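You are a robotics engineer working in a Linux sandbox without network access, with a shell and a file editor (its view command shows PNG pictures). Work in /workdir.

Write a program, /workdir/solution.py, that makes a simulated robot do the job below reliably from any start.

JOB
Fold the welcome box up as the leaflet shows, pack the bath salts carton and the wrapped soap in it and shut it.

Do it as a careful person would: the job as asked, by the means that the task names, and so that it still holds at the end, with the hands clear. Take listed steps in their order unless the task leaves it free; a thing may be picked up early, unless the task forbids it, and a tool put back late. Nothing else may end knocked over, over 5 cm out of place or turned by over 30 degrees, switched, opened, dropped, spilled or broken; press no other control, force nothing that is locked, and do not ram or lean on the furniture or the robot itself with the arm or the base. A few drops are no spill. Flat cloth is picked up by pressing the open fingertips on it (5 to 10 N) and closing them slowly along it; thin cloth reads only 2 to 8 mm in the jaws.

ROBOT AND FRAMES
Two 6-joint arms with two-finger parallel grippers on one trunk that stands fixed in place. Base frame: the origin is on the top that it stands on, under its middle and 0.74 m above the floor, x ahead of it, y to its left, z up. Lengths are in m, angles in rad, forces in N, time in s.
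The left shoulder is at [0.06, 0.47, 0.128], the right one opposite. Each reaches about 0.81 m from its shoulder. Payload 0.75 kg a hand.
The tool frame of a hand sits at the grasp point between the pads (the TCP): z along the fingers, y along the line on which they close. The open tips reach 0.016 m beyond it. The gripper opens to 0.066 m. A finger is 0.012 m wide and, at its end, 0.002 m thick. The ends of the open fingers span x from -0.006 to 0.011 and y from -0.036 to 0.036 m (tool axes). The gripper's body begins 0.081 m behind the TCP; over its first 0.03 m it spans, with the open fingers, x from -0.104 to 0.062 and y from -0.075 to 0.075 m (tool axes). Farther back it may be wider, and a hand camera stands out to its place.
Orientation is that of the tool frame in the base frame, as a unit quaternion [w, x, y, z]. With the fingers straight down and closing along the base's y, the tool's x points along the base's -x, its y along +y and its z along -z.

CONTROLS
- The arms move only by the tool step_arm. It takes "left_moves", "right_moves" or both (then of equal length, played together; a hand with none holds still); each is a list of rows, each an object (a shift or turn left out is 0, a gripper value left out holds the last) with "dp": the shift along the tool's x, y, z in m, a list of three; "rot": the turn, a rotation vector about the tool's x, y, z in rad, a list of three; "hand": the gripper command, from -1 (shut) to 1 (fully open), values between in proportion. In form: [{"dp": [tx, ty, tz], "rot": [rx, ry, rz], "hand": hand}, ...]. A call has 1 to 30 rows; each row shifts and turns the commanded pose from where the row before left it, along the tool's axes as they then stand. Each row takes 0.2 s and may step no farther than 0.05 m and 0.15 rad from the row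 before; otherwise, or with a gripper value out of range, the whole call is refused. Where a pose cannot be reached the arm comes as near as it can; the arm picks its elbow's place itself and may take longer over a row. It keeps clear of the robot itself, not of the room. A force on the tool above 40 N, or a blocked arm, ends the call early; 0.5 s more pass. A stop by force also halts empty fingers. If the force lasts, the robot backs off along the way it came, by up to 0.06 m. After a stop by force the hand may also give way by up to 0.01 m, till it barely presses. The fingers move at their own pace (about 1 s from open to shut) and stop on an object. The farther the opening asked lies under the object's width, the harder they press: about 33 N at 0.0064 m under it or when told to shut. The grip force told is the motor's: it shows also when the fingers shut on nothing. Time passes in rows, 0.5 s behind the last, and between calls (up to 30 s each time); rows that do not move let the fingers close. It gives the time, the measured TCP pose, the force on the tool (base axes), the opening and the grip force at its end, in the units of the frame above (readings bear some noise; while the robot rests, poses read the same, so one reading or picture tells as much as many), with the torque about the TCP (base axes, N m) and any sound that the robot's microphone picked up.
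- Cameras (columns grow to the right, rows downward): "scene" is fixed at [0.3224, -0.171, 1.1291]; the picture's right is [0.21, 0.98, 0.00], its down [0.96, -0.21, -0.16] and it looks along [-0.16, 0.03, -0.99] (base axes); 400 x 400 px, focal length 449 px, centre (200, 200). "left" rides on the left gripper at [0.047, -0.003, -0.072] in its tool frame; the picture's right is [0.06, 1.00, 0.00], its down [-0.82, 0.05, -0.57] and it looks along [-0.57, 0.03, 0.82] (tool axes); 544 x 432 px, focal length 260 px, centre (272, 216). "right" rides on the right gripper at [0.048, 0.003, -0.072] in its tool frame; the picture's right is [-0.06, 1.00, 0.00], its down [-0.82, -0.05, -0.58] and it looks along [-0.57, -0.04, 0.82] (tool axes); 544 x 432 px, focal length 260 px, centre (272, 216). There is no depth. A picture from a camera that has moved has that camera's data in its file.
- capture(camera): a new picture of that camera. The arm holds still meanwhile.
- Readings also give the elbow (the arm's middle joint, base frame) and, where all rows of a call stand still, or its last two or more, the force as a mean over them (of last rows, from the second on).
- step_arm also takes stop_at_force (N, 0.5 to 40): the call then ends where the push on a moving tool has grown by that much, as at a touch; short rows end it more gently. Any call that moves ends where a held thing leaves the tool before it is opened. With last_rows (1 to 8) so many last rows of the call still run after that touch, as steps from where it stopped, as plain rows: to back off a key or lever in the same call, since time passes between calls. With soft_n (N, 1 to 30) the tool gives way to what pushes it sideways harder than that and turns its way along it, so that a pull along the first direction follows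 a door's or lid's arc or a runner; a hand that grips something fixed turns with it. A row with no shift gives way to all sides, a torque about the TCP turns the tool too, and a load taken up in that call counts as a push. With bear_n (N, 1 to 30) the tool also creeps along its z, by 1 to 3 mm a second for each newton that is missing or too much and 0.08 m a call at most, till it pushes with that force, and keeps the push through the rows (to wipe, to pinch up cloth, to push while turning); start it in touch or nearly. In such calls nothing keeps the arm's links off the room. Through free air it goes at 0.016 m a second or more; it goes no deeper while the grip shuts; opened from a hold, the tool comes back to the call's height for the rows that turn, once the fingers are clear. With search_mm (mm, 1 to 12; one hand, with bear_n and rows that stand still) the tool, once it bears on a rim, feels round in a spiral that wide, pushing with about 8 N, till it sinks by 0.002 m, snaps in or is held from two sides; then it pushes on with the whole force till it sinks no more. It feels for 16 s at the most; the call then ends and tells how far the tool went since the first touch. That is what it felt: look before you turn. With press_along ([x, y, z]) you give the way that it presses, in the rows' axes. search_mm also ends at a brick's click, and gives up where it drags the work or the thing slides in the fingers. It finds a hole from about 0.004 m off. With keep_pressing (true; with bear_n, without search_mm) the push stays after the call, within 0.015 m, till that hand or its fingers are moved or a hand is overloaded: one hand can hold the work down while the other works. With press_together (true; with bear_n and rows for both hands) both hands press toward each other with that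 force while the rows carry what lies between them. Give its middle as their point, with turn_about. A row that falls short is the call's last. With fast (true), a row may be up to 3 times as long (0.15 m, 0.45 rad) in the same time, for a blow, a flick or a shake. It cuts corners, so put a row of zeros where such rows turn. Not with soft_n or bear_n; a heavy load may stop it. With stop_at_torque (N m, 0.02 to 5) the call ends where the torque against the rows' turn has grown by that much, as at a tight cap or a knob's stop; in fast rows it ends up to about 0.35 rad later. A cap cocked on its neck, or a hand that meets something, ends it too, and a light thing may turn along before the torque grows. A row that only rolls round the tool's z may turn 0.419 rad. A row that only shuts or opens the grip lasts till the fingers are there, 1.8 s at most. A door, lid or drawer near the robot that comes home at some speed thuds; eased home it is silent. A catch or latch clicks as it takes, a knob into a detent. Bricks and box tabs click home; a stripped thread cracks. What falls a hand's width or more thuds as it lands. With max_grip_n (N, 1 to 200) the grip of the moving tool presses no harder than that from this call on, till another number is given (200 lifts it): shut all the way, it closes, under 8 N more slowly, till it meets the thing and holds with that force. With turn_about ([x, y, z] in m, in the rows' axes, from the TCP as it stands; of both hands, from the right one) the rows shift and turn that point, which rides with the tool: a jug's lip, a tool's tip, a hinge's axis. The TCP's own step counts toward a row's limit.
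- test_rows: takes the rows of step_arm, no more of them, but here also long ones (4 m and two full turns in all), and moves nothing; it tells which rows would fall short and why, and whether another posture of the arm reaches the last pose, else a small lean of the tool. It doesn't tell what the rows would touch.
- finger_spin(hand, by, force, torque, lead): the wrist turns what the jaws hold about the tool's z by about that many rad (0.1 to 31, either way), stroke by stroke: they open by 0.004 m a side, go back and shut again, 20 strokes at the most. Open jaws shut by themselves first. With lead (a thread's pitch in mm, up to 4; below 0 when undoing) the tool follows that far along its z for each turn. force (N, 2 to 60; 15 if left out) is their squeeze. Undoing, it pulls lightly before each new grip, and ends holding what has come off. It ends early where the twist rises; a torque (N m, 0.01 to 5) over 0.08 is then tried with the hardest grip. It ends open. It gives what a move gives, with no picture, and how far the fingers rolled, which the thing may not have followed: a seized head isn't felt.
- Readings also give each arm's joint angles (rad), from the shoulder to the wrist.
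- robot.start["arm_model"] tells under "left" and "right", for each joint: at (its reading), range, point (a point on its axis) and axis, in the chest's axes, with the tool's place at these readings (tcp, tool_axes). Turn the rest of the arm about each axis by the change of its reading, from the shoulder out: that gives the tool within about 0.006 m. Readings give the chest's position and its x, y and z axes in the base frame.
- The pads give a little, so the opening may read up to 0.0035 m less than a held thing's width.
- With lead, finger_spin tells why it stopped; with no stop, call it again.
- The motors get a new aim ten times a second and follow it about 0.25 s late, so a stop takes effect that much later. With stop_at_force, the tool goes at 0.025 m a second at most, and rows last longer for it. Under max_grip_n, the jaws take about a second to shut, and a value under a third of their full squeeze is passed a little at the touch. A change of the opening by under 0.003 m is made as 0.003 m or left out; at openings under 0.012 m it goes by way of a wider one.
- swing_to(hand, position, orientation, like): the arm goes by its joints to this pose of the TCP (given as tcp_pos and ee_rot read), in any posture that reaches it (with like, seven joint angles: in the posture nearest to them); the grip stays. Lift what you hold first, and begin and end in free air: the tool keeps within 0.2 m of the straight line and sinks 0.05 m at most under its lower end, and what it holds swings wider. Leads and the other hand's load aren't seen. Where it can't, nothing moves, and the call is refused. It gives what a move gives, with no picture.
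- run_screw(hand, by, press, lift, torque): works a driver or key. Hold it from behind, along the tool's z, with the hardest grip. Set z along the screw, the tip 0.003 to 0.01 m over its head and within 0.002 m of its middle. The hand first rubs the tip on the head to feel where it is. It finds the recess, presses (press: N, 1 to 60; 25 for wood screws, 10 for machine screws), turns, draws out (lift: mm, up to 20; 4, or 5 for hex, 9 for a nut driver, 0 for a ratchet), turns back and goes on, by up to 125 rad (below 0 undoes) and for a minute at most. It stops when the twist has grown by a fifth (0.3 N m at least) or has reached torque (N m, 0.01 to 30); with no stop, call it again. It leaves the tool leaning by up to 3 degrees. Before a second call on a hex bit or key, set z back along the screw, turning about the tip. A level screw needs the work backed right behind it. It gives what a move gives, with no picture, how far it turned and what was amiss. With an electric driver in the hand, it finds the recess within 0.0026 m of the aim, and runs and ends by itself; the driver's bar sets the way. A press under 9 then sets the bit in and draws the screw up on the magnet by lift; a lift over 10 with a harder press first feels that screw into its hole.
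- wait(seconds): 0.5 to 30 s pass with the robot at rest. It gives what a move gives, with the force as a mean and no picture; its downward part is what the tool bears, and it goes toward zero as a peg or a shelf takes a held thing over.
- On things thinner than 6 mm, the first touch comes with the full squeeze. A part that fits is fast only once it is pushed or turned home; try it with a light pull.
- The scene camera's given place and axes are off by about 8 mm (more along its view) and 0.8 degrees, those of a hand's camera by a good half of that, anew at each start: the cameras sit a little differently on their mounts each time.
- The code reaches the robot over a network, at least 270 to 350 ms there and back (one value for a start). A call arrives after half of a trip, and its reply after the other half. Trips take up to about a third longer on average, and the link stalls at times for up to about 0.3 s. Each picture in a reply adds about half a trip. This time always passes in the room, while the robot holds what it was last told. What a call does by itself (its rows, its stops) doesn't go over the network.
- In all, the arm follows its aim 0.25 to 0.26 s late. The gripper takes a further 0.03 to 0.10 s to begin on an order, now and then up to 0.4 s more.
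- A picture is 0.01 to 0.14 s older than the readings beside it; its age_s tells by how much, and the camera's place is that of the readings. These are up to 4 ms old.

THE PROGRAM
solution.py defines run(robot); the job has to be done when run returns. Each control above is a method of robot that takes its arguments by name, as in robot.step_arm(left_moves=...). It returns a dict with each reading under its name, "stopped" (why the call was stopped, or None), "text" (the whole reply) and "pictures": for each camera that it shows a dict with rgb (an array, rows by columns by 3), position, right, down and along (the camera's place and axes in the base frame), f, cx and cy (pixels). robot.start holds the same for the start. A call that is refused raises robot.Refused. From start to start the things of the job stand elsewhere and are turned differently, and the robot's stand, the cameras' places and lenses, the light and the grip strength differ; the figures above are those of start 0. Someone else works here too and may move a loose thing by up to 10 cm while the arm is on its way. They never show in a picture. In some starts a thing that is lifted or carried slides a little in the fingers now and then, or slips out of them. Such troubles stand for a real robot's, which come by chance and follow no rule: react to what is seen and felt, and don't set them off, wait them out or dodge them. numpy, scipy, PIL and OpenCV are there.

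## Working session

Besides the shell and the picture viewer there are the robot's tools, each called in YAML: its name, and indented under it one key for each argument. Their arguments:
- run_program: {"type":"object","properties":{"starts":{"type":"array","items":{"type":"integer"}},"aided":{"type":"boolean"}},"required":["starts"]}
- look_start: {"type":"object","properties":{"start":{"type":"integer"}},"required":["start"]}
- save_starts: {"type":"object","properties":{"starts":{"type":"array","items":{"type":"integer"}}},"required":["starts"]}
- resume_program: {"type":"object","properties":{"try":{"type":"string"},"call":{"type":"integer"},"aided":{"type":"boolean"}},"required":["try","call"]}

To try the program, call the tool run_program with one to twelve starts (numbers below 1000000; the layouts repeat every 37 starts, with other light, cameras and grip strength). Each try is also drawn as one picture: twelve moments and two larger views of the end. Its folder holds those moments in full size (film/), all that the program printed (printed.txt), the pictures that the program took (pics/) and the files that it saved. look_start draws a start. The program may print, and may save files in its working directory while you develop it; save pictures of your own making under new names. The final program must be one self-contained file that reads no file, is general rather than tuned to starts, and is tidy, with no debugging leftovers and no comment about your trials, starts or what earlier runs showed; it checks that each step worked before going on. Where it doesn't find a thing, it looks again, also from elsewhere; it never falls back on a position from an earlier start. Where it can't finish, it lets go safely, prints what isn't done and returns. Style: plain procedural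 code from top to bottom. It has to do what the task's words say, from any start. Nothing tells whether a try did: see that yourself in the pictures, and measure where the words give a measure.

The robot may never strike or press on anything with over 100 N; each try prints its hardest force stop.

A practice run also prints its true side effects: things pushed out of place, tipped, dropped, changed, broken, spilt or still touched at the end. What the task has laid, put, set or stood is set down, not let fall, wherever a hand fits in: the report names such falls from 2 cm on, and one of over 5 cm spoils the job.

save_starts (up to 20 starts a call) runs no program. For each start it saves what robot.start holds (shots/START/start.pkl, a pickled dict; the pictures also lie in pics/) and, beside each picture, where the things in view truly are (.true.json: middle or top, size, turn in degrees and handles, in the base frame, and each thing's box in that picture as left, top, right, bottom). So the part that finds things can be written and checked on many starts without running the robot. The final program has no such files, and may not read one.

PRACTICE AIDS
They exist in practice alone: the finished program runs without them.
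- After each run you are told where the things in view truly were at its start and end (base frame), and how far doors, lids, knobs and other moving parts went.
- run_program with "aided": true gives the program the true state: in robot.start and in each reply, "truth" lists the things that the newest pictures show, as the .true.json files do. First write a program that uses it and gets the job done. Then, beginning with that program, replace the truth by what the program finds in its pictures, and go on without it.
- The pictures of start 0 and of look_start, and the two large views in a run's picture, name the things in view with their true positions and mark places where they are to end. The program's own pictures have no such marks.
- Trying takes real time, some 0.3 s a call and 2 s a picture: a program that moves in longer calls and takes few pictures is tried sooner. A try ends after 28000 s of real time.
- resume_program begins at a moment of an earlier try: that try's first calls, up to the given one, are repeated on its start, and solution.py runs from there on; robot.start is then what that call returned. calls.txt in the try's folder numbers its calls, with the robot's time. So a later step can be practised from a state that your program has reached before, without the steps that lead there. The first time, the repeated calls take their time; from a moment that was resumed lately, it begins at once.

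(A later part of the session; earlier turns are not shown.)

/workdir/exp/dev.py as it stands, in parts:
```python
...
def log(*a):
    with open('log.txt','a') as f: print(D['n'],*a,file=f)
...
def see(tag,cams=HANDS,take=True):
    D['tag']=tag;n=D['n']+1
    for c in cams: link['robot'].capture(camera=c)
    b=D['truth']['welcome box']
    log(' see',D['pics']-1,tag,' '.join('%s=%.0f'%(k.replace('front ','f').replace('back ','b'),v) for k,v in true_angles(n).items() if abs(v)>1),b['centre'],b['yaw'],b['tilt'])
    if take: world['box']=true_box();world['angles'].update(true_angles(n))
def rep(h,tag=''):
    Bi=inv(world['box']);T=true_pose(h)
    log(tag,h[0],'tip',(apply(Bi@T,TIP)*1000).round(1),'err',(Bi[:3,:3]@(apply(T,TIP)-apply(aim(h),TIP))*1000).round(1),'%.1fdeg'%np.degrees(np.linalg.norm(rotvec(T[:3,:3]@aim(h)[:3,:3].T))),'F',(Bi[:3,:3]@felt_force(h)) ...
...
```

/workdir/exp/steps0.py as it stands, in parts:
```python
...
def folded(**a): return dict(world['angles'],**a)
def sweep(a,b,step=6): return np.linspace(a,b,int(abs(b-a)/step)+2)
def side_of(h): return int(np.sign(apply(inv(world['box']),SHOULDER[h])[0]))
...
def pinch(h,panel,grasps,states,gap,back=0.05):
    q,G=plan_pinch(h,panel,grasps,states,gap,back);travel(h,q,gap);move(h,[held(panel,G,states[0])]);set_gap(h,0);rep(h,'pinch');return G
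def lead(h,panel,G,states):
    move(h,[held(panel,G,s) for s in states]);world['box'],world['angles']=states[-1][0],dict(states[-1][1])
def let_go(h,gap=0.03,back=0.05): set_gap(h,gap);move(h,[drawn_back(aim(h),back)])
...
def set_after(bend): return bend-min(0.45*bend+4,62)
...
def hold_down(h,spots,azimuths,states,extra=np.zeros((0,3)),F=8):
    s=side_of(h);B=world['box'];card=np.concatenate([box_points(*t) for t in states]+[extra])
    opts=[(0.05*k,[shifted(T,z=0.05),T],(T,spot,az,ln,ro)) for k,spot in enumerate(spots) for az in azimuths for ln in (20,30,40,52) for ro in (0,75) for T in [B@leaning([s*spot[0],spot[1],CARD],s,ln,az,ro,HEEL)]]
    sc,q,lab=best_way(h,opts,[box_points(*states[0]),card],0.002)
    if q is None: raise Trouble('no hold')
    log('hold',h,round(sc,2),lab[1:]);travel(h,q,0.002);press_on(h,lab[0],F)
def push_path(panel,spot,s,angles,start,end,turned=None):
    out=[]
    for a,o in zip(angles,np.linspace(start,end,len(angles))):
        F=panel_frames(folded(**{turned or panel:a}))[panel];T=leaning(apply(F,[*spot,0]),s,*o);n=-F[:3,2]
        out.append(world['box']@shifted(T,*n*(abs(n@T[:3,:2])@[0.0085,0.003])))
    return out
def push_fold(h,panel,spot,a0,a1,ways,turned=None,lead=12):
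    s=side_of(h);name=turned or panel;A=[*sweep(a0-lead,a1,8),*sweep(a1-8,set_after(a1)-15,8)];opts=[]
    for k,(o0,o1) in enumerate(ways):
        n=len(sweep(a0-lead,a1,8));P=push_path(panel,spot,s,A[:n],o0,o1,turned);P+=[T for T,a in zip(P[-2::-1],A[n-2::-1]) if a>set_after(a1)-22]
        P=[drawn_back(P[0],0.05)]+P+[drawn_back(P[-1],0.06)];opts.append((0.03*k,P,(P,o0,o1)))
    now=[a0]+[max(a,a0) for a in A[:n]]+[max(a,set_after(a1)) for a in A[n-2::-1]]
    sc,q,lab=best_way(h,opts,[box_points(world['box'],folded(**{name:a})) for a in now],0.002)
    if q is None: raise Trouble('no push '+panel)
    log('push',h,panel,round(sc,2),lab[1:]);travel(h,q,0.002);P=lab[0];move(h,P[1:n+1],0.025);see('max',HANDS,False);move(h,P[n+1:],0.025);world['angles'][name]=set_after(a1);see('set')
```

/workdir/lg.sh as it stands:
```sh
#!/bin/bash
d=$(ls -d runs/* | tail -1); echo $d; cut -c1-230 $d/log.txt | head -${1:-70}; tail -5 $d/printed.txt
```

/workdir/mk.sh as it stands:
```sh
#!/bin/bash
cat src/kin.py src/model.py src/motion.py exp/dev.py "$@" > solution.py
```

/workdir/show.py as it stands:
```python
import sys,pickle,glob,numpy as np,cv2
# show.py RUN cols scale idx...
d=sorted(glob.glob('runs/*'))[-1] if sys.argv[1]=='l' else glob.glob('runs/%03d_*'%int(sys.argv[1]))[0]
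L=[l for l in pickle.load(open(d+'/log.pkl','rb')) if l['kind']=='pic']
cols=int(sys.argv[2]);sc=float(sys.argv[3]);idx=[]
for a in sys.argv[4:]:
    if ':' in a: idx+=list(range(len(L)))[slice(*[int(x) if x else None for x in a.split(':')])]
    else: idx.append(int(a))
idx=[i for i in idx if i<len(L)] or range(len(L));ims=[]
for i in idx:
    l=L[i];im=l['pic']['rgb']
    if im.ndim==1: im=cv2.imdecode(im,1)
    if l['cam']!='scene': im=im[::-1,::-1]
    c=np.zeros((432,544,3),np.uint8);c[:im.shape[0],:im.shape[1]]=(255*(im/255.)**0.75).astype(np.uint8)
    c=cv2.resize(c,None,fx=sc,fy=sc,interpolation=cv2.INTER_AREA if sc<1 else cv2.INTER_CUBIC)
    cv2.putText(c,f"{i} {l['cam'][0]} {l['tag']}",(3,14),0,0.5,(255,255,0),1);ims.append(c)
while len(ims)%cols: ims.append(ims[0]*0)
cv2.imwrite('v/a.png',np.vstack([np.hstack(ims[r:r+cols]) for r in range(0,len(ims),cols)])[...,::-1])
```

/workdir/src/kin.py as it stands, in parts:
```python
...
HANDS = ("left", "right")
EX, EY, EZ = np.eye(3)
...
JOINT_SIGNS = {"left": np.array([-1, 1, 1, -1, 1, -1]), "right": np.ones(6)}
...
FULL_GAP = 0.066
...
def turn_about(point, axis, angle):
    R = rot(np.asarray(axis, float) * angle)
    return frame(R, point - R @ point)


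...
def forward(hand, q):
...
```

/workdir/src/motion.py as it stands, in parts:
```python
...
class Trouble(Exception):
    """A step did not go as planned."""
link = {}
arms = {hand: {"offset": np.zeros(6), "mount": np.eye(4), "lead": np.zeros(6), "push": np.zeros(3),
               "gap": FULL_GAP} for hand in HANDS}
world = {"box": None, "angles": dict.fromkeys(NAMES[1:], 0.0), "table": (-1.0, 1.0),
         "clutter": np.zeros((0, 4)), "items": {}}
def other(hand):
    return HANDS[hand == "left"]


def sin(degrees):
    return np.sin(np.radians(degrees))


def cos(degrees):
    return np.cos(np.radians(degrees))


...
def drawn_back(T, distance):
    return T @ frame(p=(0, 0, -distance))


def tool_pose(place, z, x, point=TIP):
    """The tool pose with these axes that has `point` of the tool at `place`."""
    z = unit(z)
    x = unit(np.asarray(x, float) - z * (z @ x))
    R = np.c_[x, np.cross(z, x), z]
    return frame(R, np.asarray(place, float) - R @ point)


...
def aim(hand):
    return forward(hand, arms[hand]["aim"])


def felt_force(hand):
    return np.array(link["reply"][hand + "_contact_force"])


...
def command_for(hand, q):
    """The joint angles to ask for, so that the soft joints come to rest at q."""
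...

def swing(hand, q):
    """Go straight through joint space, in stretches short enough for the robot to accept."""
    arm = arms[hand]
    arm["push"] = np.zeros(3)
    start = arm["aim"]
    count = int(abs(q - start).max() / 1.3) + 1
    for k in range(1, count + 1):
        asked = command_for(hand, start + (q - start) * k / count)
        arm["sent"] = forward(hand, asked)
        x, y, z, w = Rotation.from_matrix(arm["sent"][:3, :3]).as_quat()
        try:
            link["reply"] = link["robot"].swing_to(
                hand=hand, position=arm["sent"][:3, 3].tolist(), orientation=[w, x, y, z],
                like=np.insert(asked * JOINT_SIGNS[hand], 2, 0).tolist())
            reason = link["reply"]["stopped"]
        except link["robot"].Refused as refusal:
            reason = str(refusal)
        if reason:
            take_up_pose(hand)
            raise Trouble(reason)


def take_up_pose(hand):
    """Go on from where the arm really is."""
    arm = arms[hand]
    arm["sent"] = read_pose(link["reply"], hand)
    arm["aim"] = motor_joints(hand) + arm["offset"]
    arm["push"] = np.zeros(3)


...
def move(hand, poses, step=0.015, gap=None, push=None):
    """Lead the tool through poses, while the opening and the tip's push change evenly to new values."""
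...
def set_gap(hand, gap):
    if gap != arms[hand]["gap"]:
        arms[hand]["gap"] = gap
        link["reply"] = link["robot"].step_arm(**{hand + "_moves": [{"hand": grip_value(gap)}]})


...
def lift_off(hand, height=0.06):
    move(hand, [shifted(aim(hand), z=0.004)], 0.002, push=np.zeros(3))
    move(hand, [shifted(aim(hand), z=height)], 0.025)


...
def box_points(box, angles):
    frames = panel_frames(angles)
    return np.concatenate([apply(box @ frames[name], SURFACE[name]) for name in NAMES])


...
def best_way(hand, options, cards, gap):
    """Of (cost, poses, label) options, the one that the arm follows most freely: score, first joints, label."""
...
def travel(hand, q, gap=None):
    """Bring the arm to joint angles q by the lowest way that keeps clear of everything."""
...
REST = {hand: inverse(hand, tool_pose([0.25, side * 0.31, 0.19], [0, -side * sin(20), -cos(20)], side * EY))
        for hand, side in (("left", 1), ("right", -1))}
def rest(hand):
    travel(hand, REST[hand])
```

```bash
cd /workdir && cat > exp/f6.py <<'E'
def main():
    h='left';s=1;g=other(h)
    B=world['box'];c0=world['angles']['front'];St=[(B,folded(front=t)) for t in sweep(c0,125)]
    G=pinch(h,'front',[(abs(al)*0.003,s*0.045,-0.093,90+s*al) for al in range(-20,70,10)],St,0.03)
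    for wait in (0,5,15,30,90,300):
        lead(h,'front',G,St[3:]);see('max',[h],False)
        for k in range((wait+29)//30): link['robot'].wait(seconds=min(30,wait))
        set_gap(h,0.045);lead(h,'front',G,St[:2:-1])
        see('set %d'%wait,[h],False);set_gap(h,0)
E
./mk.sh exp/steps0.py exp/f6.py
```

```text
(no output)
```

resume_program:
  try: "032_start12"
  call: 68
  aided: true

```text
start 12: the program ran to its end; ended at 637 s after 63 calls; force stops 0; side effects: hk gift front is still touched; picture: runs/034_start12/film.png
truly, at the start (base frame, m): welcome box middle [0.215, 0.034, 0.001], turned 98.0 degrees; bath salts carton middle [0.115, -0.314, 0.009], turned -32.0 degrees; welcome box inside top [0.212, 0.034, 0.002], turned 98.0 degrees; wrapped soap middle [0.015, -0.176, 0.009], turned -127.0 degrees; welcome box left inner wall middle [0.24, -0.14, 0.001], turned to 0.0 degrees (shut 90.0, open 0.0); welcome box left wall top middle [0.236, -0.11, 0.001], turned to 0.0 degrees (shut 90.0, open 0.0); welcome box left outer wall middle [0.231, -0.079, 0.001], turned to -0.0 degrees (shut 90.0, open 0.0); welcome box right inner wall middle [0.191, 0.208, 0.001], turned to 0.0 degrees (shut 90.0, open 0.0); welcome box left front ear middle [0.313, -0.061, 0.001], turned to -0.0 degrees (shut 90.0, open 0.0); welcome box right front ear middle [0.283, 0.153, 0.001], turned to -0.0 degrees (shut 90.0, open 0.0); welcome box left back ear middle [0.148, -0.084, 0.001], turned to 0.0 degrees (shut 90.0, open 0.0); welcome box right wall top middle [0.195, 0.178, 0.001], turned to 0.0 degrees (shut 90.0, open 0.0)
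truly, at the end (base frame, m): welcome box middle [0.266, -0.007, 0.001], turned 91.0 degrees; bath salts carton middle [0.115, -0.314, 0.009], turned -32.0 degrees; welcome box inside top [0.262, -0.007, 0.002], turned 91.0 degrees; wrapped soap middle [0.015, -0.176, 0.009], turned -127.0 degrees; welcome box right front ear middle [0.327, 0.102, 0.027], turned to 0.0 degrees (shut 90.0, open 0.0); welcome box front wall middle [0.33, -0.006, 0.028], turned to 73.8 degrees (shut 90.0, open 0.0); welcome box right outer wall middle [0.263, 0.108, 0.001], turned to 0.1 degrees (shut 90.0, open 0.0); welcome box right wall top middle [0.263, 0.138, 0.001], turned to -0.0 degrees (shut 90.0, open 0.0); welcome box right inner wall middle [0.262, 0.169, 0.001], turned to -0.0 degrees (shut 90.0, open 0.0); welcome box right back ear middle [0.195, 0.1, 0.025], turned to 0.2 degrees (shut 90.0, open 0.0); welcome box back wall middle [0.197, -0.008, 0.026], turned to 62.8 degrees (shut 90.0, open 0.0); welcome box left front ear middle [0.331, -0.114, 0.027], turned to 0.2 degrees (shut 90.0, open 0.0); welcome box right lid wing middle [0.16, 0.09, 0.104], turned to 0.4 degrees (shut 90.0, open 0.0); welcome box lid middle [0.163, -0.009, 0.102], turned to 4.8 degrees (shut 90.0, open 0.0); welcome box left outer wall middle [0.268, -0.121, 0.001], turned to 0.1 degrees (shut 90.0, open 0.0); welcome box left back ear middle [0.2, -0.116, 0.025], turned to -0.0 degrees (shut 90.0, open 0.0)
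truly, parts that move: welcome box left inner wall turns from 90 (shut) to 0 (open) degrees: 0 at the start, -0.1 to 0 on the way, -0.1 at the end; welcome box left wall top turns from 90 (shut) to 0 (open) degrees: 0 at the start, -0.1 to 0 on the way, -0.1 at the end; welcome box left outer wall turns from 90 (shut) to 0 (open) degrees: -0 at the start, -0 to 0.5 on the way, 0.1 at the end; welcome box right inner wall turns from 90 (shut) to 0 (open) degrees: 0 at the start, -0.1 to 0 on the way, -0 at the end; welcome box left front ear turns from 90 (shut) to 0 (open) degrees: -0 at the start, -0 to 0.3 on the way, 0.2 at the end; welcome box right front ear turns from 90 (shut) to 0 (open) degrees: -0 at the start, -0 to -0 on the way, 0 at the end; welcome box left back ear turns from 90 (shut) to 0 (open) degrees: 0 at the start, 0 to 0 on the way, -0 at the end; welcome box right wall top turns from 90 (shut) to 0 (open) degrees: 0 at the start, -0.1 to 0 on the way, -0 at the end
```

```bash
cd /workdir; ./lg.sh
```

```text
runs/034_start12
5  see 2 start front=58 back=62 lid=5 [0.265, 0.001, 0.001] 91.0 0
5 plan left front 0.48 (0.045, -0.093, 140, -1) [-0.538  0.485  1.756  1.976 -1.126 -1.715]
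11 pinch l tip [ 44.4 -75.8  32.2] err [-0.6 -0.3 -0. ] 0.7deg F [2. 3. 4.] gap 1.6 29.8
13  see 3 max front=125 back=62 lid=5 [0.268, 0.0, 0.001] 91.0 0
16  see 4 set 0 front=61 back=62 lid=5 [0.241, -0.005, 0.001] 98.0 0
19  see 5 max front=126 back=62 lid=5 [0.271, -0.002, 0.001] 91.0 0
23  see 6 set 5 front=70 back=62 lid=5 [0.248, -0.005, 0.001] 97.0 0
26  see 7 max front=125 back=62 lid=5 [0.268, -0.002, 0.001] 91.0 0
30  see 8 set 15 front=71 back=62 lid=5 [0.247, -0.005, 0.001] 96.0 0
33  see 9 max front=125 back=63 lid=5 [0.269, -0.004, 0.001] 91.0 0
37  see 10 set 30 front=70 back=63 lid=5 [0.247, -0.007, 0.001] 97.0 0
40  see 11 max front=125 back=63 lid=5 [0.269, -0.005, 0.001] 91.0 0
46  see 12 set 90 front=71 back=63 lid=5 [0.247, -0.007, 0.001] 96.0 0
49  see 13 max front=125 back=63 lid=5 [0.269, -0.008, 0.001] 91.0 0
62  see 14 set 300 front=71 back=63 lid=5 [0.249, -0.01, 0.001] 98.0 0
```

```bash
cd /workdir
for d in runs/008_* runs/02[6-9]* runs/03*; do echo $d $(stat -c %y $d/solution.py | cut -c12-19) $(stat -c %y $d/film.png | cut -c12-19) $(tail -1 $d/calls.txt); done
```

```text
runs/008_start12 04:10:21 00:00:00 182 342.3 s capture
runs/008_start17 04:10:21 00:00:00 182 326.3 s capture
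runs/026_start12 05:39:53 00:00:00 73 183.7 s capture
runs/027_start12 05:44:33 00:00:00 76 168.2 s capture
runs/028_start12 05:47:25 00:00:00 118 252.3 s capture
runs/029_start12 05:53:16 00:00:00 56 83.3 s capture
runs/030_start12 05:56:05 00:00:00 50 85.0 s capture
runs/031_start12 06:00:26 00:00:00 42 68.6 s capture
runs/032_start12 06:04:52 00:00:00 140 221.4 s capture
runs/033_start12 06:11:10 00:00:00 113 300.4 s step_arm
runs/034_start12 06:17:16 00:00:00 131 637.0 s step_arm
```

```bash
cd /workdir && for d in runs/00* runs/01[0-3]*; do echo $d $(stat -c %y $d/solution.py | cut -c12-19) $(stat -c %z $d/film.png | cut -c12-19) $(tail -1 $d/calls.txt) $(grep -c capture $d/calls.txt); done;  for d in runs/02[6-9]* runs/03*; do echo $d $(stat -c %y $d/solution.py | cut -c12-19) $(stat -c %z $d/film.png | cut -c12-19) $(tail -1 $d/calls.txt) $(grep -c capture $d/calls.txt); done
```

```text
runs/002_start1
runs/004_start12 04:01:48 04:02:29 41 57.5 s step_arm 3
runs/005_start12 04:03:36 04:04:28 27 45.9 s capture 14
runs/006_start12 04:05:05 04:06:36 53 70.2 s capture 21
runs/007_start12 04:07:15 04:08:56 69 124.0 s capture 28
runs/008_start12 04:10:21 04:13:36 182 342.3 s capture 90
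runs/008_start17 04:10:21 04:13:29 182 326.3 s capture 90
runs/009_start0 04:15:53 04:17:50 153 238.7 s step_arm 0
runs/010_start12 04:18:52 04:20:11 69 88.1 s capture 27
runs/011_start12 04:20:48 04:22:28 73 124.8 s capture 18
runs/012_start12 04:23:13 04:26:00 152 198.6 s step_arm 54
runs/013_start12 04:29:01 04:30:15 56 105.6 s capture 15
runs/026_start12 05:39:53 05:42:39 73 183.7 s capture 23
runs/027_start12 05:44:33 05:46:51 76 168.2 s capture 22
runs/028_start12 05:47:25 05:51:40 118 252.3 s capture 35
runs/029_start12 05:53:16 05:55:13 56 83.3 s capture 13
runs/030_start12 05:56:05 05:57:52 50 85.0 s capture 12
runs/031_start12 06:00:26 06:01:58 42 68.6 s capture 8
runs/032_start12 06:04:52 06:10:13 140 221.4 s capture 43
runs/033_start12 06:11:10 06:16:59 113 300.4 s step_arm 30
runs/034_start12 06:17:16 06:31:26 131 637.0 s step_arm 32stat: cannot statx 'runs/002_start1/solution.py': No such file or directory
stat: cannot statx 'runs/002_start1/film.png': No such file or directory
tail: cannot open 'runs/002_start1/calls.txt' for reading: No such file or directory
grep: runs/002_start1/calls.txt: No such file or directory
```

```bash
cd /workdir && cat >> exp/steps0.py <<'E'
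def rolled(B,s,a): return B@turn_about(np.array([s*0.0857,0,0]),s*EY,np.radians(a))
def side_pose(s,u,z,lean,gap,y=-8):
    zz=np.array([-s*sin(lean),0,-cos(lean)]);out=np.array([s*cos(lean),0,-sin(lean)])
    return tool_pose(np.array([s*u,y,z])/1000+out*gap/2000,zz,EY)
ROLL_OVER=[(235,50,45,2),(215,12,45,2),(167,9,45,2),(160,32,45,2),(146,53,45,2),(126,70,42,2),(105,82,38,2),(90,92,33,28),(80,100,27,55),(66,96,20,55),(53,87,13,55),(44,73,6,55),(41,58,0,55),(42,45,0,52),(46,33,0,43),(59,24,0,29),(76,21,0,12)]
def side_wall(g,watch=True):
    h=other(g);s=side_of(g);B=world['box'];sn='+-'[s<0]
    St=[(B,folded(front=t)) for t in sweep(world['angles']['front'],90)]+[(rolled(B,-s,a),folded(front=90)) for a in (5,10,15)]
    G=pinch(h,'front',[(abs(al-35)*0.01,-s*0.04,-0.096,90-s*al) for al in range(0,50,10)],St,0.03)
    lead(h,'front',G,St);rep(h,'rolled')
    P=[B@side_pose(s,*r) for r in ROLL_OVER]
    sc,q,_=best_way(g,[(0,P,0)],[box_points(*St[-4])],0.03);log('side',sc,q)
    travel(g,q,0.04);see('rolled',[g],False);set_gap(g,0.002);move(g,P[1:3]);lead(h,'front',G,St[:-5:-1]);see('under',[h],False)
    for k in range(3,len(P)):
        move(g,[P[k]],0.008,gap=ROLL_OVER[k][3]/1000 if k>6 else None)
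        if watch and k>=7: rep(g,str(k));see('k%d'%k,[g] if k%3 else [g,h],False)
    move(g,[B@side_pose(s,83.3,21,0,0)]);set_gap(g,0);rep(g,'shut');set_gap(g,0.04);see('opened',[g],False);move(g,[drawn_back(aim(g),0.07)]);let_go(h)
    for a in HANDS: travel(a,REST[a],FULL_GAP)
    see('side done')
E
cat > exp/f7.py <<'E'
def main():
    h='left';s=1;g=other(h);world['angles'].update(front=64,back=60)
    push_fold(h,'tuck',(s*0.045,0.235),world['angles']['back'],92,[((85,a),(80,a)) for a in (10,0,20)],'back',8)
    travel(h,REST[h],FULL_GAP);see('back up',['scene',h])
    side_wall(g)
E
sed -i 's/if a>set_after(a1)-22\]/if a>max(set_after(a1)-22,a0-lead-1)]/' exp/steps0.py
./mk.sh exp/steps0.py exp/f7.py
```

```text
(no output)
```

resume_program:
  try: "032_start12"
  call: 140
  aided: true

```text
start 12: the program ran to its end; ended at 229 s after 10 calls; force stops 0; side effects: none; picture: runs/035_start12/film.png
truly, at the start (base frame, m): welcome box middle [0.215, 0.034, 0.001], turned 98.0 degrees; bath salts carton middle [0.115, -0.314, 0.009], turned -32.0 degrees; welcome box inside top [0.212, 0.034, 0.002], turned 98.0 degrees; wrapped soap middle [0.015, -0.176, 0.009], turned -127.0 degrees; welcome box left inner wall middle [0.24, -0.14, 0.001], turned to 0.0 degrees (shut 90.0, open 0.0); welcome box left wall top middle [0.236, -0.11, 0.001], turned to 0.0 degrees (shut 90.0, open 0.0); welcome box left outer wall middle [0.231, -0.079, 0.001], turned to -0.0 degrees (shut 90.0, open 0.0); welcome box right inner wall middle [0.191, 0.208, 0.001], turned to 0.0 degrees (shut 90.0, open 0.0); welcome box left front ear middle [0.313, -0.061, 0.001], turned to -0.0 degrees (shut 90.0, open 0.0); welcome box right front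 ear middle [0.283, 0.153, 0.001], turned to -0.0 degrees (shut 90.0, open 0.0); welcome box left back ear middle [0.148, -0.084, 0.001], turned to 0.0 degrees (shut 90.0, open 0.0); welcome box right wall top middle [0.195, 0.178, 0.001], turned to 0.0 degrees (shut 90.0, open 0.0)
truly, at the end (base frame, m): welcome box middle [0.273, -0.002, 0.001], turned 91.0 degrees; bath salts carton middle [0.115, -0.314, 0.009], turned -32.0 degrees; welcome box inside top [0.269, -0.002, 0.002], turned 91.0 degrees; wrapped soap middle [0.015, -0.176, 0.009], turned -127.0 degrees; welcome box left inner wall middle [0.275, -0.178, 0.001], turned to 0.0 degrees (shut 90.0, open 0.0); welcome box right inner wall middle [0.271, 0.173, 0.001], turned to -0.0 degrees (shut 90.0, open 0.0); welcome box left lid wing middle [0.169, -0.102, 0.103], turned to 0.6 degrees (shut 90.0, open 0.0); welcome box right lid wing middle [0.166, 0.095, 0.103], turned to 0.7 degrees (shut 90.0, open 0.0); welcome box left wall top middle [0.275, -0.147, 0.001], turned to -0.0 degrees (shut 90.0, open 0.0); welcome box right wall top middle [0.271, 0.143, 0.001], turned to 0.6 degrees (shut 90.0, open 0.0); welcome box left back ear middle [0.227, -0.088, 0.036], turned to 85.2 degrees (shut 90.0, open 0.0); welcome box right back ear middle [0.225, 0.083, 0.036], turned to 83.5 degrees (shut 90.0, open 0.0); welcome box left outer wall middle [0.275, -0.117, 0.001], turned to 0.0 degrees (shut 90.0, open 0.0); welcome box right outer wall middle [0.272, 0.112, 0.001], turned to -0.0 degrees (shut 90.0, open 0.0); welcome box left front ear middle [0.32, -0.089, 0.036], turned to 81.6 degrees (shut 90.0, open 0.0); welcome box right front ear middle [0.318, 0.086, 0.036], turned to 80.2 degrees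 (shut 90.0, open 0.0)
truly, parts that move: welcome box left inner wall turns from 90 (shut) to 0 (open) degrees: 0 at the start, -0.1 to 0.6 on the way, 0 at the end; welcome box left wall top turns from 90 (shut) to 0 (open) degrees: 0 at the start, -0.6 to 0 on the way, -0 at the end; welcome box left outer wall turns from 90 (shut) to 0 (open) degrees: -0 at the start, -0 to 0.5 on the way, 0 at the end; welcome box right inner wall turns from 90 (shut) to 0 (open) degrees: 0 at the start, 0 to 0 on the way, -0 at the end; welcome box left front ear turns from 90 (shut) to 0 (open) degrees: -0 at the start, -0 to 150.7 on the way, 81.6 at the end; welcome box right front ear turns from 90 (shut) to 0 (open) degrees: -0 at the start, -0.1 to 149.1 on the way, 80.2 at the end; welcome box left back ear turns from 90 (shut) to 0 (open) degrees: 0 at the start, 0 to 156.5 on the way, 85.2 at the end; welcome box right wall top turns from 90 (shut) to 0 (open) degrees: 0 at the start, 0 to 0.6 on the way, 0.6 at the end
```

```bash
cd /workdir; ./lg.sh
```

```text
runs/035_start12
5  see 2 start fear+=80 bear+=84 fear-=82 bear-=85 [0.273, -0.002, 0.001] 91.0 0
5 push left tuck 0.76 ((85, 20), (80, 20))
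7 REFUSED swing_to it found no way there; nothing moved
7 ^^
  File "solution.py", line 618, in push_fold
    log('push',h,panel,round(sc,2),lab[1:]);travel(h,q,0.002);P=lab[0];move(h,P[1:n+1],0.025);see('max',HANDS,False);move(h,P[n+1:],0.025);world['angles'][name]=set_after(a1);see('set')
                                            ~~~~~~^^^^^^^^^^^
  File "solution.py", line 501, in travel
    swing(hand, p)
    ~~~~~^^^^^^^^^
  File "solution.py", line 289, in swing
    raise Trouble(reason)
<run_path>.Trouble: it found no way there; nothing moved

10  see 5 abort fear+=80 bear+=84 fear-=82 bear-=85 [0.273, -0.002, 0.001] 91.0 0
```

```bash
cd /workdir && cat > exp/f7.py <<'E'
def main():
    h='left';s=1;g=other(h);world['angles'].update(front=64,back=60)
    B=world['box'];St=[(B,folded(back=t)) for t in sweep(60,91)]
    G=pinch(h,'back ear+',[(abs(al-25)*0.01,s*0.115,0.085,-90-s*al) for al in range(10,50,5)],St,0.03)
    lead(h,'back ear+',G,St);let_go(h)
    travel(h,REST[h],FULL_GAP);see('back up',['scene',h])
    side_wall(g)
E
./mk.sh exp/steps0.py exp/f7.py
```

```text
(no output)
```

resume_program:
  try: "032_start12"
  call: 140
  aided: true

```text
start 12: the program ran to its end; ended at 260 s after 28 calls; force stops 0; side effects: hk gift front is still touched; picture: runs/036_start12/film.png
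truly, at the start (base frame, m): welcome box middle [0.215, 0.034, 0.001], turned 98.0 degrees; bath salts carton middle [0.115, -0.314, 0.009], turned -32.0 degrees; welcome box inside top [0.212, 0.034, 0.002], turned 98.0 degrees; wrapped soap middle [0.015, -0.176, 0.009], turned -127.0 degrees; welcome box left inner wall middle [0.24, -0.14, 0.001], turned to 0.0 degrees (shut 90.0, open 0.0); welcome box left wall top middle [0.236, -0.11, 0.001], turned to 0.0 degrees (shut 90.0, open 0.0); welcome box left outer wall middle [0.231, -0.079, 0.001], turned to -0.0 degrees (shut 90.0, open 0.0); welcome box right inner wall middle [0.191, 0.208, 0.001], turned to 0.0 degrees (shut 90.0, open 0.0); welcome box left front ear middle [0.313, -0.061, 0.001], turned to -0.0 degrees (shut 90.0, open 0.0); welcome box right front ear middle [0.283, 0.153, 0.001], turned to -0.0 degrees (shut 90.0, open 0.0); welcome box left back ear middle [0.148, -0.084, 0.001], turned to 0.0 degrees (shut 90.0, open 0.0); welcome box right wall top middle [0.195, 0.178, 0.001], turned to 0.0 degrees (shut 90.0, open 0.0)
truly, at the end (base frame, m): welcome box middle [0.277, -0.003, 0.024], turned 90.0 degrees; bath salts carton middle [0.115, -0.314, 0.009], turned -32.0 degrees; welcome box inside top [0.273, -0.003, 0.025], turned 90.0 degrees; wrapped soap middle [0.015, -0.176, 0.009], turned -127.0 degrees; welcome box right front ear middle [0.308, 0.089, 0.027], turned to 80.7 degrees (shut 90.0, open 0.0); welcome box front wall middle [0.333, 0.005, 0.051], turned to 89.9 degrees (shut 90.0, open 0.0); welcome box right outer wall middle [0.276, 0.109, 0.001], turned to 14.1 degrees (shut 90.0, open 0.0); welcome box right back ear middle [0.237, 0.089, 0.033], turned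 to 82.0 degrees (shut 90.0, open 0.0); welcome box back wall middle [0.213, 0.004, 0.05], turned to 74.0 degrees (shut 90.0, open 0.0); welcome box left front ear middle [0.309, -0.08, 0.072], turned to 81.5 degrees (shut 90.0, open 0.0); welcome box right inner wall middle [0.276, 0.17, 0.001], turned to 0.1 degrees (shut 90.0, open 0.0); welcome box lid middle [0.195, 0.024, 0.129], turned to 4.9 degrees (shut 90.0, open 0.0); welcome box right lid wing middle [0.194, 0.12, 0.105], turned to 0.7 degrees (shut 90.0, open 0.0); welcome box left back ear middle [0.238, -0.077, 0.077], turned to 85.1 degrees (shut 90.0, open 0.0); welcome box left outer wall middle [0.278, -0.114, 0.053], turned to 0.2 degrees (shut 90.0, open 0.0); welcome box left inner wall middle [0.278, -0.173, 0.069], turned to 0.0 degrees (shut 90.0, open 0.0)
truly, parts that move: welcome box left inner wall turns from 90 (shut) to 0 (open) degrees: 0 at the start, 0 to 0 on the way, 0 at the end; welcome box left wall top turns from 90 (shut) to 0 (open) degrees: 0 at the start, 0 to 0 on the way, -0 at the end; welcome box left outer wall turns from 90 (shut) to 0 (open) degrees: -0 at the start, -0 to 0.2 on the way, 0.2 at the end; welcome box right inner wall turns from 90 (shut) to 0 (open) degrees: 0 at the start, 0 to 0.1 on the way, 0.1 at the end; welcome box left front ear turns from 90 (shut) to 0 (open) degrees: -0 at the start, -0 to 81.6 on the way, 81.5 at the end; welcome box right front ear turns from 90 (shut) to 0 (open) degrees: -0 at the start, -0 to 80.7 on the way, 80.7 at the end; welcome box left back ear turns from 90 (shut) to 0 (open) degrees: 0 at the start, 0 to 85.2 on the way, 85.1 at the end; welcome box right wall top turns from 90 (shut) to 0 (open) degrees: 0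 at the start, 0 to 0.7 on the way, 0.7 at the end
```

```bash
cd /workdir; ./lg.sh
```

```text
runs/036_start12
5  see 2 start fear+=80 bear+=84 fear-=82 bear-=85 [0.273, -0.002, 0.001] 91.0 0
5 plan left back ear+ 0.9 (0.115, 0.085, -120, -1) [-1.141  0.224  1.687 -0.022  1.177 -1.249]
10 pinch l tip [87.6 43.2 39.9] err [ 0.8  0.  -1.8] 0.1deg F [0. 1. 4.] gap 0.9 30.3
18  see 4 back up fear+=80 bear+=82 fear-=82 bear-=85 [0.274, -0.005, 0.001] 90.0 0
18 plan left front 0.93 (0.04, -0.096, 130, -1) [-0.614  0.504  1.556 -0.906  1.151  1.211]
22 pinch l tip [ 39.2 -74.2  37.4] err [-0.8 -0.7  0.6] 0.1deg F [3. 3. 1.] gap 1.6 29.7
23 rolled l tip [ 39.4 -56.5  42.7] err [-0.6 -0.5  1.9] 0.4deg F [-1. -2. -0.] gap 1.6 30.4
23 side 0.08179635041883832 [ 0.329 -0.054  2.493  1.171  0.813 -0.57 ]
25 REFUSED swing_to it found no way there; nothing moved
25                     ~~~~^^
  File "solution.py", line 644, in main
    side_wall(g)
    ~~~~~~~~~^^^
  File "solution.py", line 631, in side_wall
    travel(g,q,0.04);see('rolled',[g],False);set_gap(g,0.002);move(g,P[1:3]);lead(h,'front',G,St[:-5:-1]);see('under',[h],False)
    ~~~~~~^^^^^^^^^^
  File "solution.py", line 501, in travel
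    swing(hand, p)
    ~~~~~^^^^^^^^^
  File "solution.py", line 289, in swing
    raise Trouble(reason)
<run_path>.Trouble: it found no way there; nothing moved

28  see 7 abort front=90 back=74 lid=5 fear+=81 bear+=82 outer+=14 fear-=82 bear-=85 [0.277, -0.003, 0.024] 90.0 15
```

```bash
cd /workdir && python3 - <<'E'
s=open('src/motion.py').read()
old=s[s.index("def swing(hand, q):"):s.index("def take_up_pose")]
new='''def swing(hand, q):
    """Go straight through joint space: by the robot's own swing, or row by row where it declines."""
    arm = arms[hand]
    arm["push"] = np.zeros(3)
    stops = np.linspace(arm["aim"], q, int(abs(q - arm["aim"]).max() / 1.3) + 2)
    for start, end in zip(stops, stops[1:]):
        asked = command_for(hand, end)
        T = forward(hand, asked)
        x, y, z, w = Rotation.from_matrix(T[:3, :3]).as_quat()
        try:
            link["reply"] = link["robot"].swing_to(hand=hand, position=T[:3, 3].tolist(), orientation=[w, x, y, z],
                                                   like=np.insert(asked * JOINT_SIGNS[hand], 2, 0).tolist())
            arm["sent"] = T
        except link["robot"].Refused:
            arm["aim"] = start
            count = int((abs(end - start) * [16, 16, 16, 11, 11, 11]).sum()) + 2
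            move(hand, [forward(hand, p) for p in np.linspace(start, end, count)[1:]], 0.04)
        if link["reply"]["stopped"]:
            take_up_pose(hand)
            raise Trouble(link["reply"]["stopped"])


'''
open('src/motion.py','w').write(s.replace(old,new))
E
cat > exp/f7.py <<'E'
def main():
    h='left';s=1;g=other(h);world['angles'].update(front=64,back=74)
    side_wall(g)
E
./mk.sh exp/steps0.py exp/f7.py
```

```text
(no output)
```

resume_program:
  try: "036_start12"
  call: 156
  aided: true

```text
start 12: the program ran to its end; ended at 333 s after 63 calls; force stops 0; side effects: none; picture: runs/037_start12/film.png
truly, at the start (base frame, m): welcome box middle [0.215, 0.034, 0.001], turned 98.0 degrees; bath salts carton middle [0.115, -0.314, 0.009], turned -32.0 degrees; welcome box inside top [0.212, 0.034, 0.002], turned 98.0 degrees; wrapped soap middle [0.015, -0.176, 0.009], turned -127.0 degrees; welcome box left inner wall middle [0.24, -0.14, 0.001], turned to 0.0 degrees (shut 90.0, open 0.0); welcome box left wall top middle [0.236, -0.11, 0.001], turned to 0.0 degrees (shut 90.0, open 0.0); welcome box left outer wall middle [0.231, -0.079, 0.001], turned to -0.0 degrees (shut 90.0, open 0.0); welcome box right inner wall middle [0.191, 0.208, 0.001], turned to 0.0 degrees (shut 90.0, open 0.0); welcome box left front ear middle [0.313, -0.061, 0.001], turned to -0.0 degrees (shut 90.0, open 0.0); welcome box right front ear middle [0.283, 0.153, 0.001], turned to -0.0 degrees (shut 90.0, open 0.0); welcome box left back ear middle [0.148, -0.084, 0.001], turned to 0.0 degrees (shut 90.0, open 0.0); welcome box right wall top middle [0.195, 0.178, 0.001], turned to 0.0 degrees (shut 90.0, open 0.0)
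truly, at the end (base frame, m): welcome box middle [0.275, -0.006, 0.001], turned 93.0 degrees; bath salts carton middle [0.115, -0.314, 0.009], turned -32.0 degrees; welcome box inside top [0.271, -0.006, 0.002], turned 93.0 degrees; wrapped soap middle [0.015, -0.176, 0.009], turned -127.0 degrees; welcome box left lid wing middle [0.197, -0.109, 0.111], turned to 0.6 degrees (shut 90.0, open 0.0); welcome box left wall top middle [0.281, -0.127, 0.048], turned to 26.9 degrees (shut 90.0, open 0.0); welcome box right inner wall middle [0.266, 0.17, 0.003], turned to 1.0 degrees (shut 90.0, open 0.0); welcome box right lid wing middle [0.187, 0.089, 0.111], turned to 0.6 degrees (shut 90.0, open 0.0); welcome box left inner wall middle [0.28, -0.104, 0.065], turned to 68.9 degrees (shut 90.0, open 0.0); welcome box right wall top middle [0.267, 0.139, 0.002], turned to 1.2 degrees (shut 90.0, open 0.0); welcome box left outer wall middle [0.28, -0.109, 0.023], turned to 51.5 degrees (shut 90.0, open 0.0); welcome box left back ear middle [0.239, -0.093, 0.034], turned to 85.2 degrees (shut 90.0, open 0.0); welcome box right outer wall middle [0.269, 0.109, 0.001], turned to 0.6 degrees (shut 90.0, open 0.0); welcome box left front ear middle [0.32, -0.09, 0.034], turned to 81.6 degrees (shut 90.0, open 0.0); welcome box right back ear middle [0.23, 0.079, 0.034], turned to 82.0 degrees (shut 90.0, open 0.0); welcome box right front ear middle [0.311, 0.084, 0.034], turned to 80.3 degrees (shut 90.0, open 0.0)
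truly, parts that move: welcome box left inner wall turns from 90 (shut) to 0 (open) degrees: 0 at the start, 0 to 118.3 on the way, 68.9 at the end; welcome box left wall top turns from 90 (shut) to 0 (open) degrees: 0 at the start, 0 to 54.4 on the way, 26.9 at the end; welcome box left outer wall turns from 90 (shut) to 0 (open) degrees: -0 at the start, -0 to 90.5 on the way, 51.5 at the end; welcome box right inner wall turns from 90 (shut) to 0 (open) degrees: 0 at the start, 0 to 1 on the way, 1 at the end; welcome box left front ear turns from 90 (shut) to 0 (open) degrees: -0 at the start, -0 to 90.1 on the way, 81.6 at the end; welcome box right front ear turns from 90 (shut) to 0 (open) degrees: -0 at the start, -0 to 80.9 on the way, 80.3 at the end; welcome box left back ear turns from 90 (shut) to 0 (open) degrees: 0 at the start, 0 to 97.7 on the way, 85.2 at the end; welcome box right wall top turns from 90 (shut) to 0 (open) degrees: 0 at the start, 0 to 1.2 on the way, 1.2 at the end
```

```bash
cd /workdir; ./lg.sh
```

```text
runs/037_start12
5  see 2 start fear+=80 bear+=82 fear-=82 bear-=85 [0.274, -0.005, 0.001] 90.0 0
5 plan left front 0.93 (0.04, -0.096, 130, -1) [-0.614  0.504  1.556 -0.906  1.151  1.211]
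9 pinch l tip [ 39.1 -73.9  36.9] err [-0.9 -0.3  0.2] 0.2deg F [2. 4. 2.] gap 1.6 29.9
10 rolled l tip [ 39.9 -56.4  41.6] err [-0.1 -0.4  0.8] 0.4deg F [-1. -2. -1.] gap 1.6 29.8
10 side 0.9828933000574281 [ 0.329 -0.054  2.493  1.171  0.813 -0.57 ]
12 REFUSED swing_to it found no way there; nothing moved
18  see 3 rolled front=90 back=74 lid=5 fear+=81 bear+=82 outer+=13 fear-=82 [0.277, -0.001, 0.024] 90.0 14
22  see 4 under front=89 back=73 fear+=80 bear+=82 rim+=1 fear-=82 bear-=85 outer-=22 rim-=10 inner-=10 [0.278, -0.006, 0.001] 91.0 0
27 7 r tip [-102.9   -7.8   83.8] err [-1.2  0.2 -0.6] 0.2deg F [-3.  2. -1.] gap 28.3 0.1
28  see 5 k7 front=90 back=73 fear+=80 bear+=82 rim+=1 fear-=89 bear-=88 outer-=86 rim-=4 inner-=4 [0.279, -0.006, 0.001] 91.0 0
29 8 r tip [-104.5   -8.2   86.9] err [-0.  -0.2 -0.7] 0.4deg F [-3.  2.  0.] gap 54.7 0.1
30  see 6 k8 front=90 back=73 fear+=80 bear+=82 rim+=1 fear-=90 bear-=90 outer-=90 rim-=7 inner-=6 [0.279, -0.006, 0.001] 91.0 0
31 9 r tip [-94.   -9.3  85.8] err [-2.2 -1.3 -0.8] 0.3deg F [-4.  2. -1.] gap 54.5 0.1
33  see 8 k9 front=90 back=73 fear+=80 bear+=82 rim+=1 fear-=90 bear-=92 outer-=90 rim-=17 inner-=13 [0.279, -0.006, 0.001] 91.0 0
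34 10 r tip [-81.6  -9.1  79.6] err [-1.8 -1.1 -1.2] 0.3deg F [-5.  3.  0.] gap 54.5 0.0
35  see 9 k10 front=90 lid=5 fear+=80 bear+=82 rim+=1 fear-=90 bear-=94 outer-=90 rim-=39 inner-=14 [0.279, -0.006, 0.001] 90.0 0
36 11 r tip [-72.7  -9.5  70.4] err [-1.4 -1.5  0.3] 0.4deg F [-5.  2.  0.] gap 54.5 0.0
37  see 10 k11 front=90 back=73 lid=5 fear+=80 bear+=82 fear-=90 bear-=98 outer-=90 rim-=54 inner-=18 [0.279, -0.006, 0.001] 90.0 0
38 12 r tip [-69.7 -10.1  59.1] err [-1.2 -2.1  1.1] 0.3deg F [-4.  2.  1.] gap 54.7 0.2
40  see 12 k12 front=90 back=73 lid=5 fear+=80 bear+=82 fear-=90 bear-=96 outer-=90 rim-=47 inner-=47 [0.279, -0.006, 0.001] 90.0 0
41 13 r tip [-68.6  -9.7  46.3] err [-0.6 -1.7  1.3] 0.4deg F [0. 1. 3.] gap 51.7 0.1
42  see 13 k13 front=90 back=73 lid=5 fear+=80 bear+=82 fear-=90 bear-=94 outer-=90 rim-=36 inner-=76 [0.279, -0.006, 0.001] 90.0 0
43 14 r tip [-66.5  -9.7  37. ] err [ 1.  -1.7  4. ] 0.5deg F [-1. -1.  6.] gap 43.0 1.2
44  see 14 k14 front=90 back=73 fear+=80 bear+=82 rim+=1 fear-=90 bear-=92 outer-=90 rim-=28 inner-=96 [0.279, -0.007, 0.001] 90.0 0
45 15 r tip [-71.1  -9.8  35.1] err [ 2.4 -1.8 11.1] 1.0deg F [ 0.  2. 12.] gap 32.7 17.6
47  see 16 k15 front=90 back=74 fear+=80 bear+=82 rim+=1 fear-=90 bear-=90 outer-=90 rim-=21 inner-=111 [0.279, -0.006, 0.001] 90.0 0
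48 16 r tip [-75.5  -9.8  35.4] err [ 6.5 -1.8 14.4] 2.3deg F [ 3. -2. 11.] gap 23.0 25.7
49  see 17 k16 front=90 back=74 fear+=80 bear+=82 rim+=1 fear-=90 bear-=90 outer-=90 rim-=27 inner-=118 [0.279, -0.006, 0.001] 90.0 0
51 shut r tip [-77.7  -9.8  35.3] err [ 5.6 -1.8 14.3] 2.1deg F [-0. -0. 11.] gap 18.6 22.4
53  see 18 opened front=90 back=76 fear+=80 bear+=82 rim+=1 fear-=90 bear-=89 outer-=89 rim-=32 inner-=99 [0.28, -0.006, 0.001] 90.0 0
63  see 20 side done fear+=80 bear+=82 rim+=1 fear-=82 bear-=85 outer-=52 rim-=27 inner-=69 [0.275, -0.006, 0.001] 93.0 0
```

```bash
cd /workdir && python3 show.py l 3 0.8 4 10 12 13 14 16 17 18 20
```

```text
(no output)
```

View /workdir/v/a.png

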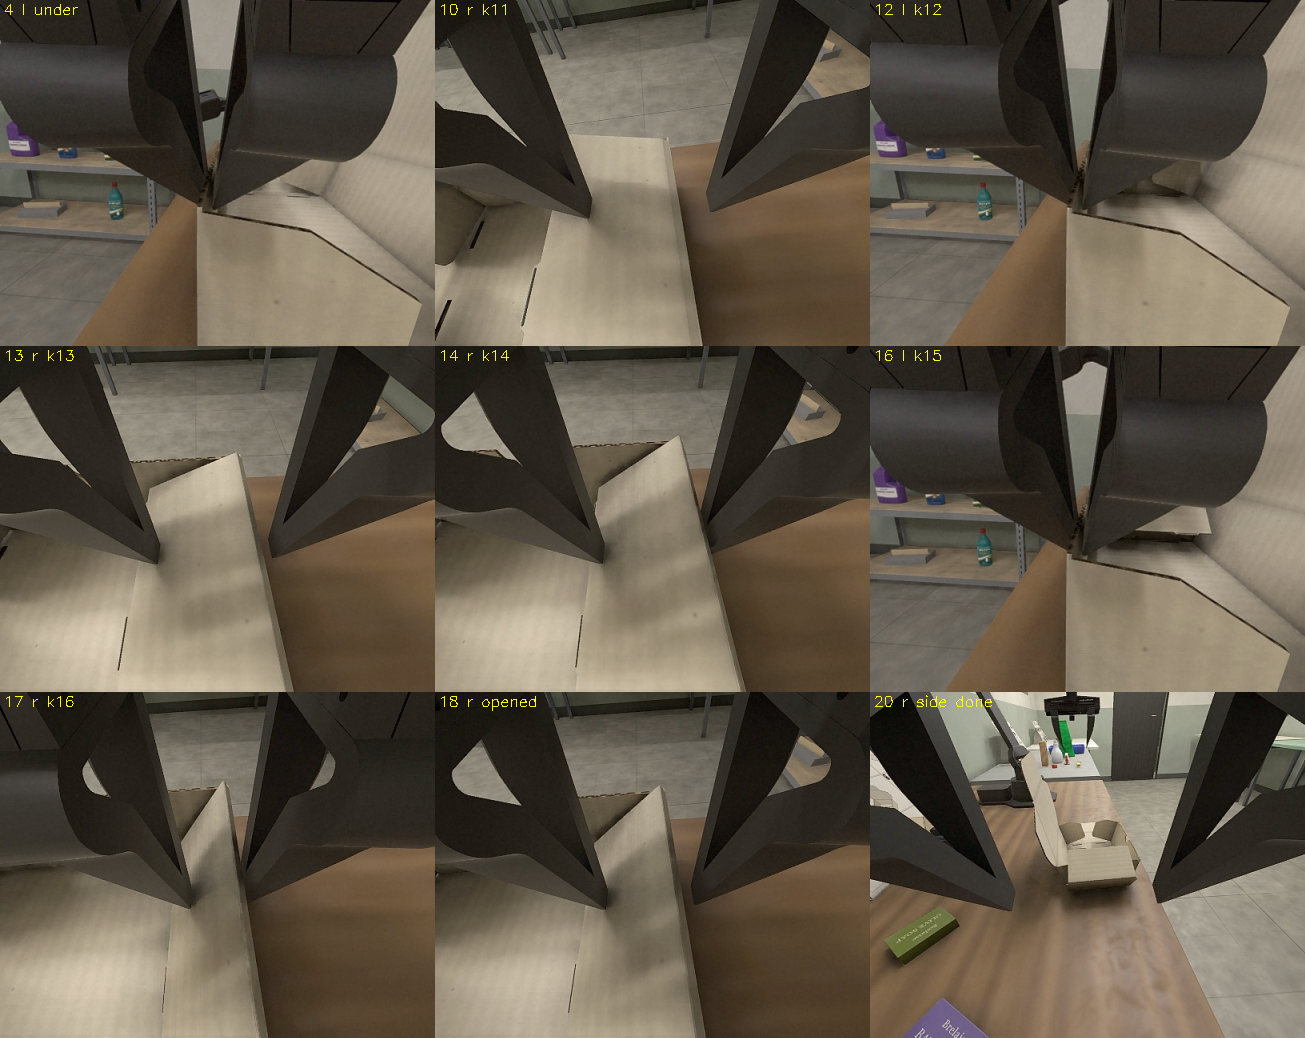

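```bash
cd /workdir
python3 - <<'E'
s=open('exp/steps0.py').read()
s=s.replace("def push_fold(h,panel,spot,a0,a1,ways,turned=None,lead=12):","def push_fold(h,panel,spot,a0,a1,ways,turned=None,lead=12,force=0):")
s=s.replace("move(h,P[1:n+1],0.025);see('max',HANDS,False);move(h,P[n+1:],0.025);world['angles'][name]=set_after(a1);see('set')",
"""move(h,P[1:n+1],0.025)
    if force:
        f0=felt_force(h)[2]
        for a in range(a1+2,a1+22,2):
            move(h,push_path(panel,spot,s,[a],lab[2],lab[2]));log('  a',a,round(felt_force(h)[2]-f0,1))
            if felt_force(h)[2]-f0>force: break
    link['robot'].wait(seconds=3);see('max',HANDS,False);move(h,P[n+1:],0.025);world['angles'][name]=set_after(a1);set_gap(h,0.05);see('set',[h])""")
s=s.replace("""    for k in range(3,len(P)):
        move(g,[P[k]],0.008,gap=ROLL_OVER[k][3]/1000 if k>6 else None)
        if watch and k>=7: rep(g,str(k));see('k%d'%k,[g] if k%3 else [g,h],False)
""","""    move(g,P[3:5])
    if world['angles']['back']<85:
        let_go(h);St=[(B,folded(back=t)) for t in sweep(world['angles']['back'],91)];e='back ear'+'+-'[s>0]
        G=pinch(h,e,[(abs(al-25)*0.01,-s*0.115,0.085,-90+s*al) for al in range(10,50,5)],St,0.03)
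        lead(h,e,G,St);see('held',[h],False)
    for k in range(5,len(P)):
        move(g,[P[k]],0.008,gap=ROLL_OVER[k][3]/1000 if k>6 else None)
        if watch and k>=11: rep(g,str(k));see('k%d'%k,[g],False)
""")
open('exp/steps0.py','w').write(s)
E
cat > exp/f7.py <<'E'
def main():
    h='left';s=1;g=other(h);world['angles'].update(front=58,back=62)
    hold_down(g,[(0.165,-0.02)],(0,-25),[(world['box'],folded())])
    push_fold(h,'front',(s*0.035,-0.102),world['angles']['front'],144,[((45,-70),(30,-30)),((45,-50),(30,-10))],lead=20,force=9)
    push_fold(h,'front ear+',(s*0.123,-0.078),0,150,[((30,a),(33,b)) for a in (-30,0) for b in (0,-15)],lead=25)
    push_fold(h,'back ear+',(s*0.123,0.076),0,148,[((45,a),(45,b)) for a in (15,0,-15) for b in (-20,-40,-55)],lead=25)
    lift_off(g);rest(g)
    h,g,s=g,h,-s
    hold_down(g,[(0.125,0.0)],(0,-25),[(world['box'],folded())])
    push_fold(h,'front ear-',(s*0.123,-0.078),0,150,[((30,a),(33,b)) for a in (-30,0) for b in (0,-15)],lead=25)
    push_fold(h,'back ear-',(s*0.123,0.076),0,148,[((45,a),(45,b)) for a in (15,0,-15) for b in (-20,-40,-55)],lead=25)
    rest(h);lift_off(g);set_gap(g,0.05);see('ears')
    side_wall(h)
E
./mk.sh exp/steps0.py exp/f7.py
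```

```text
(no output)
```

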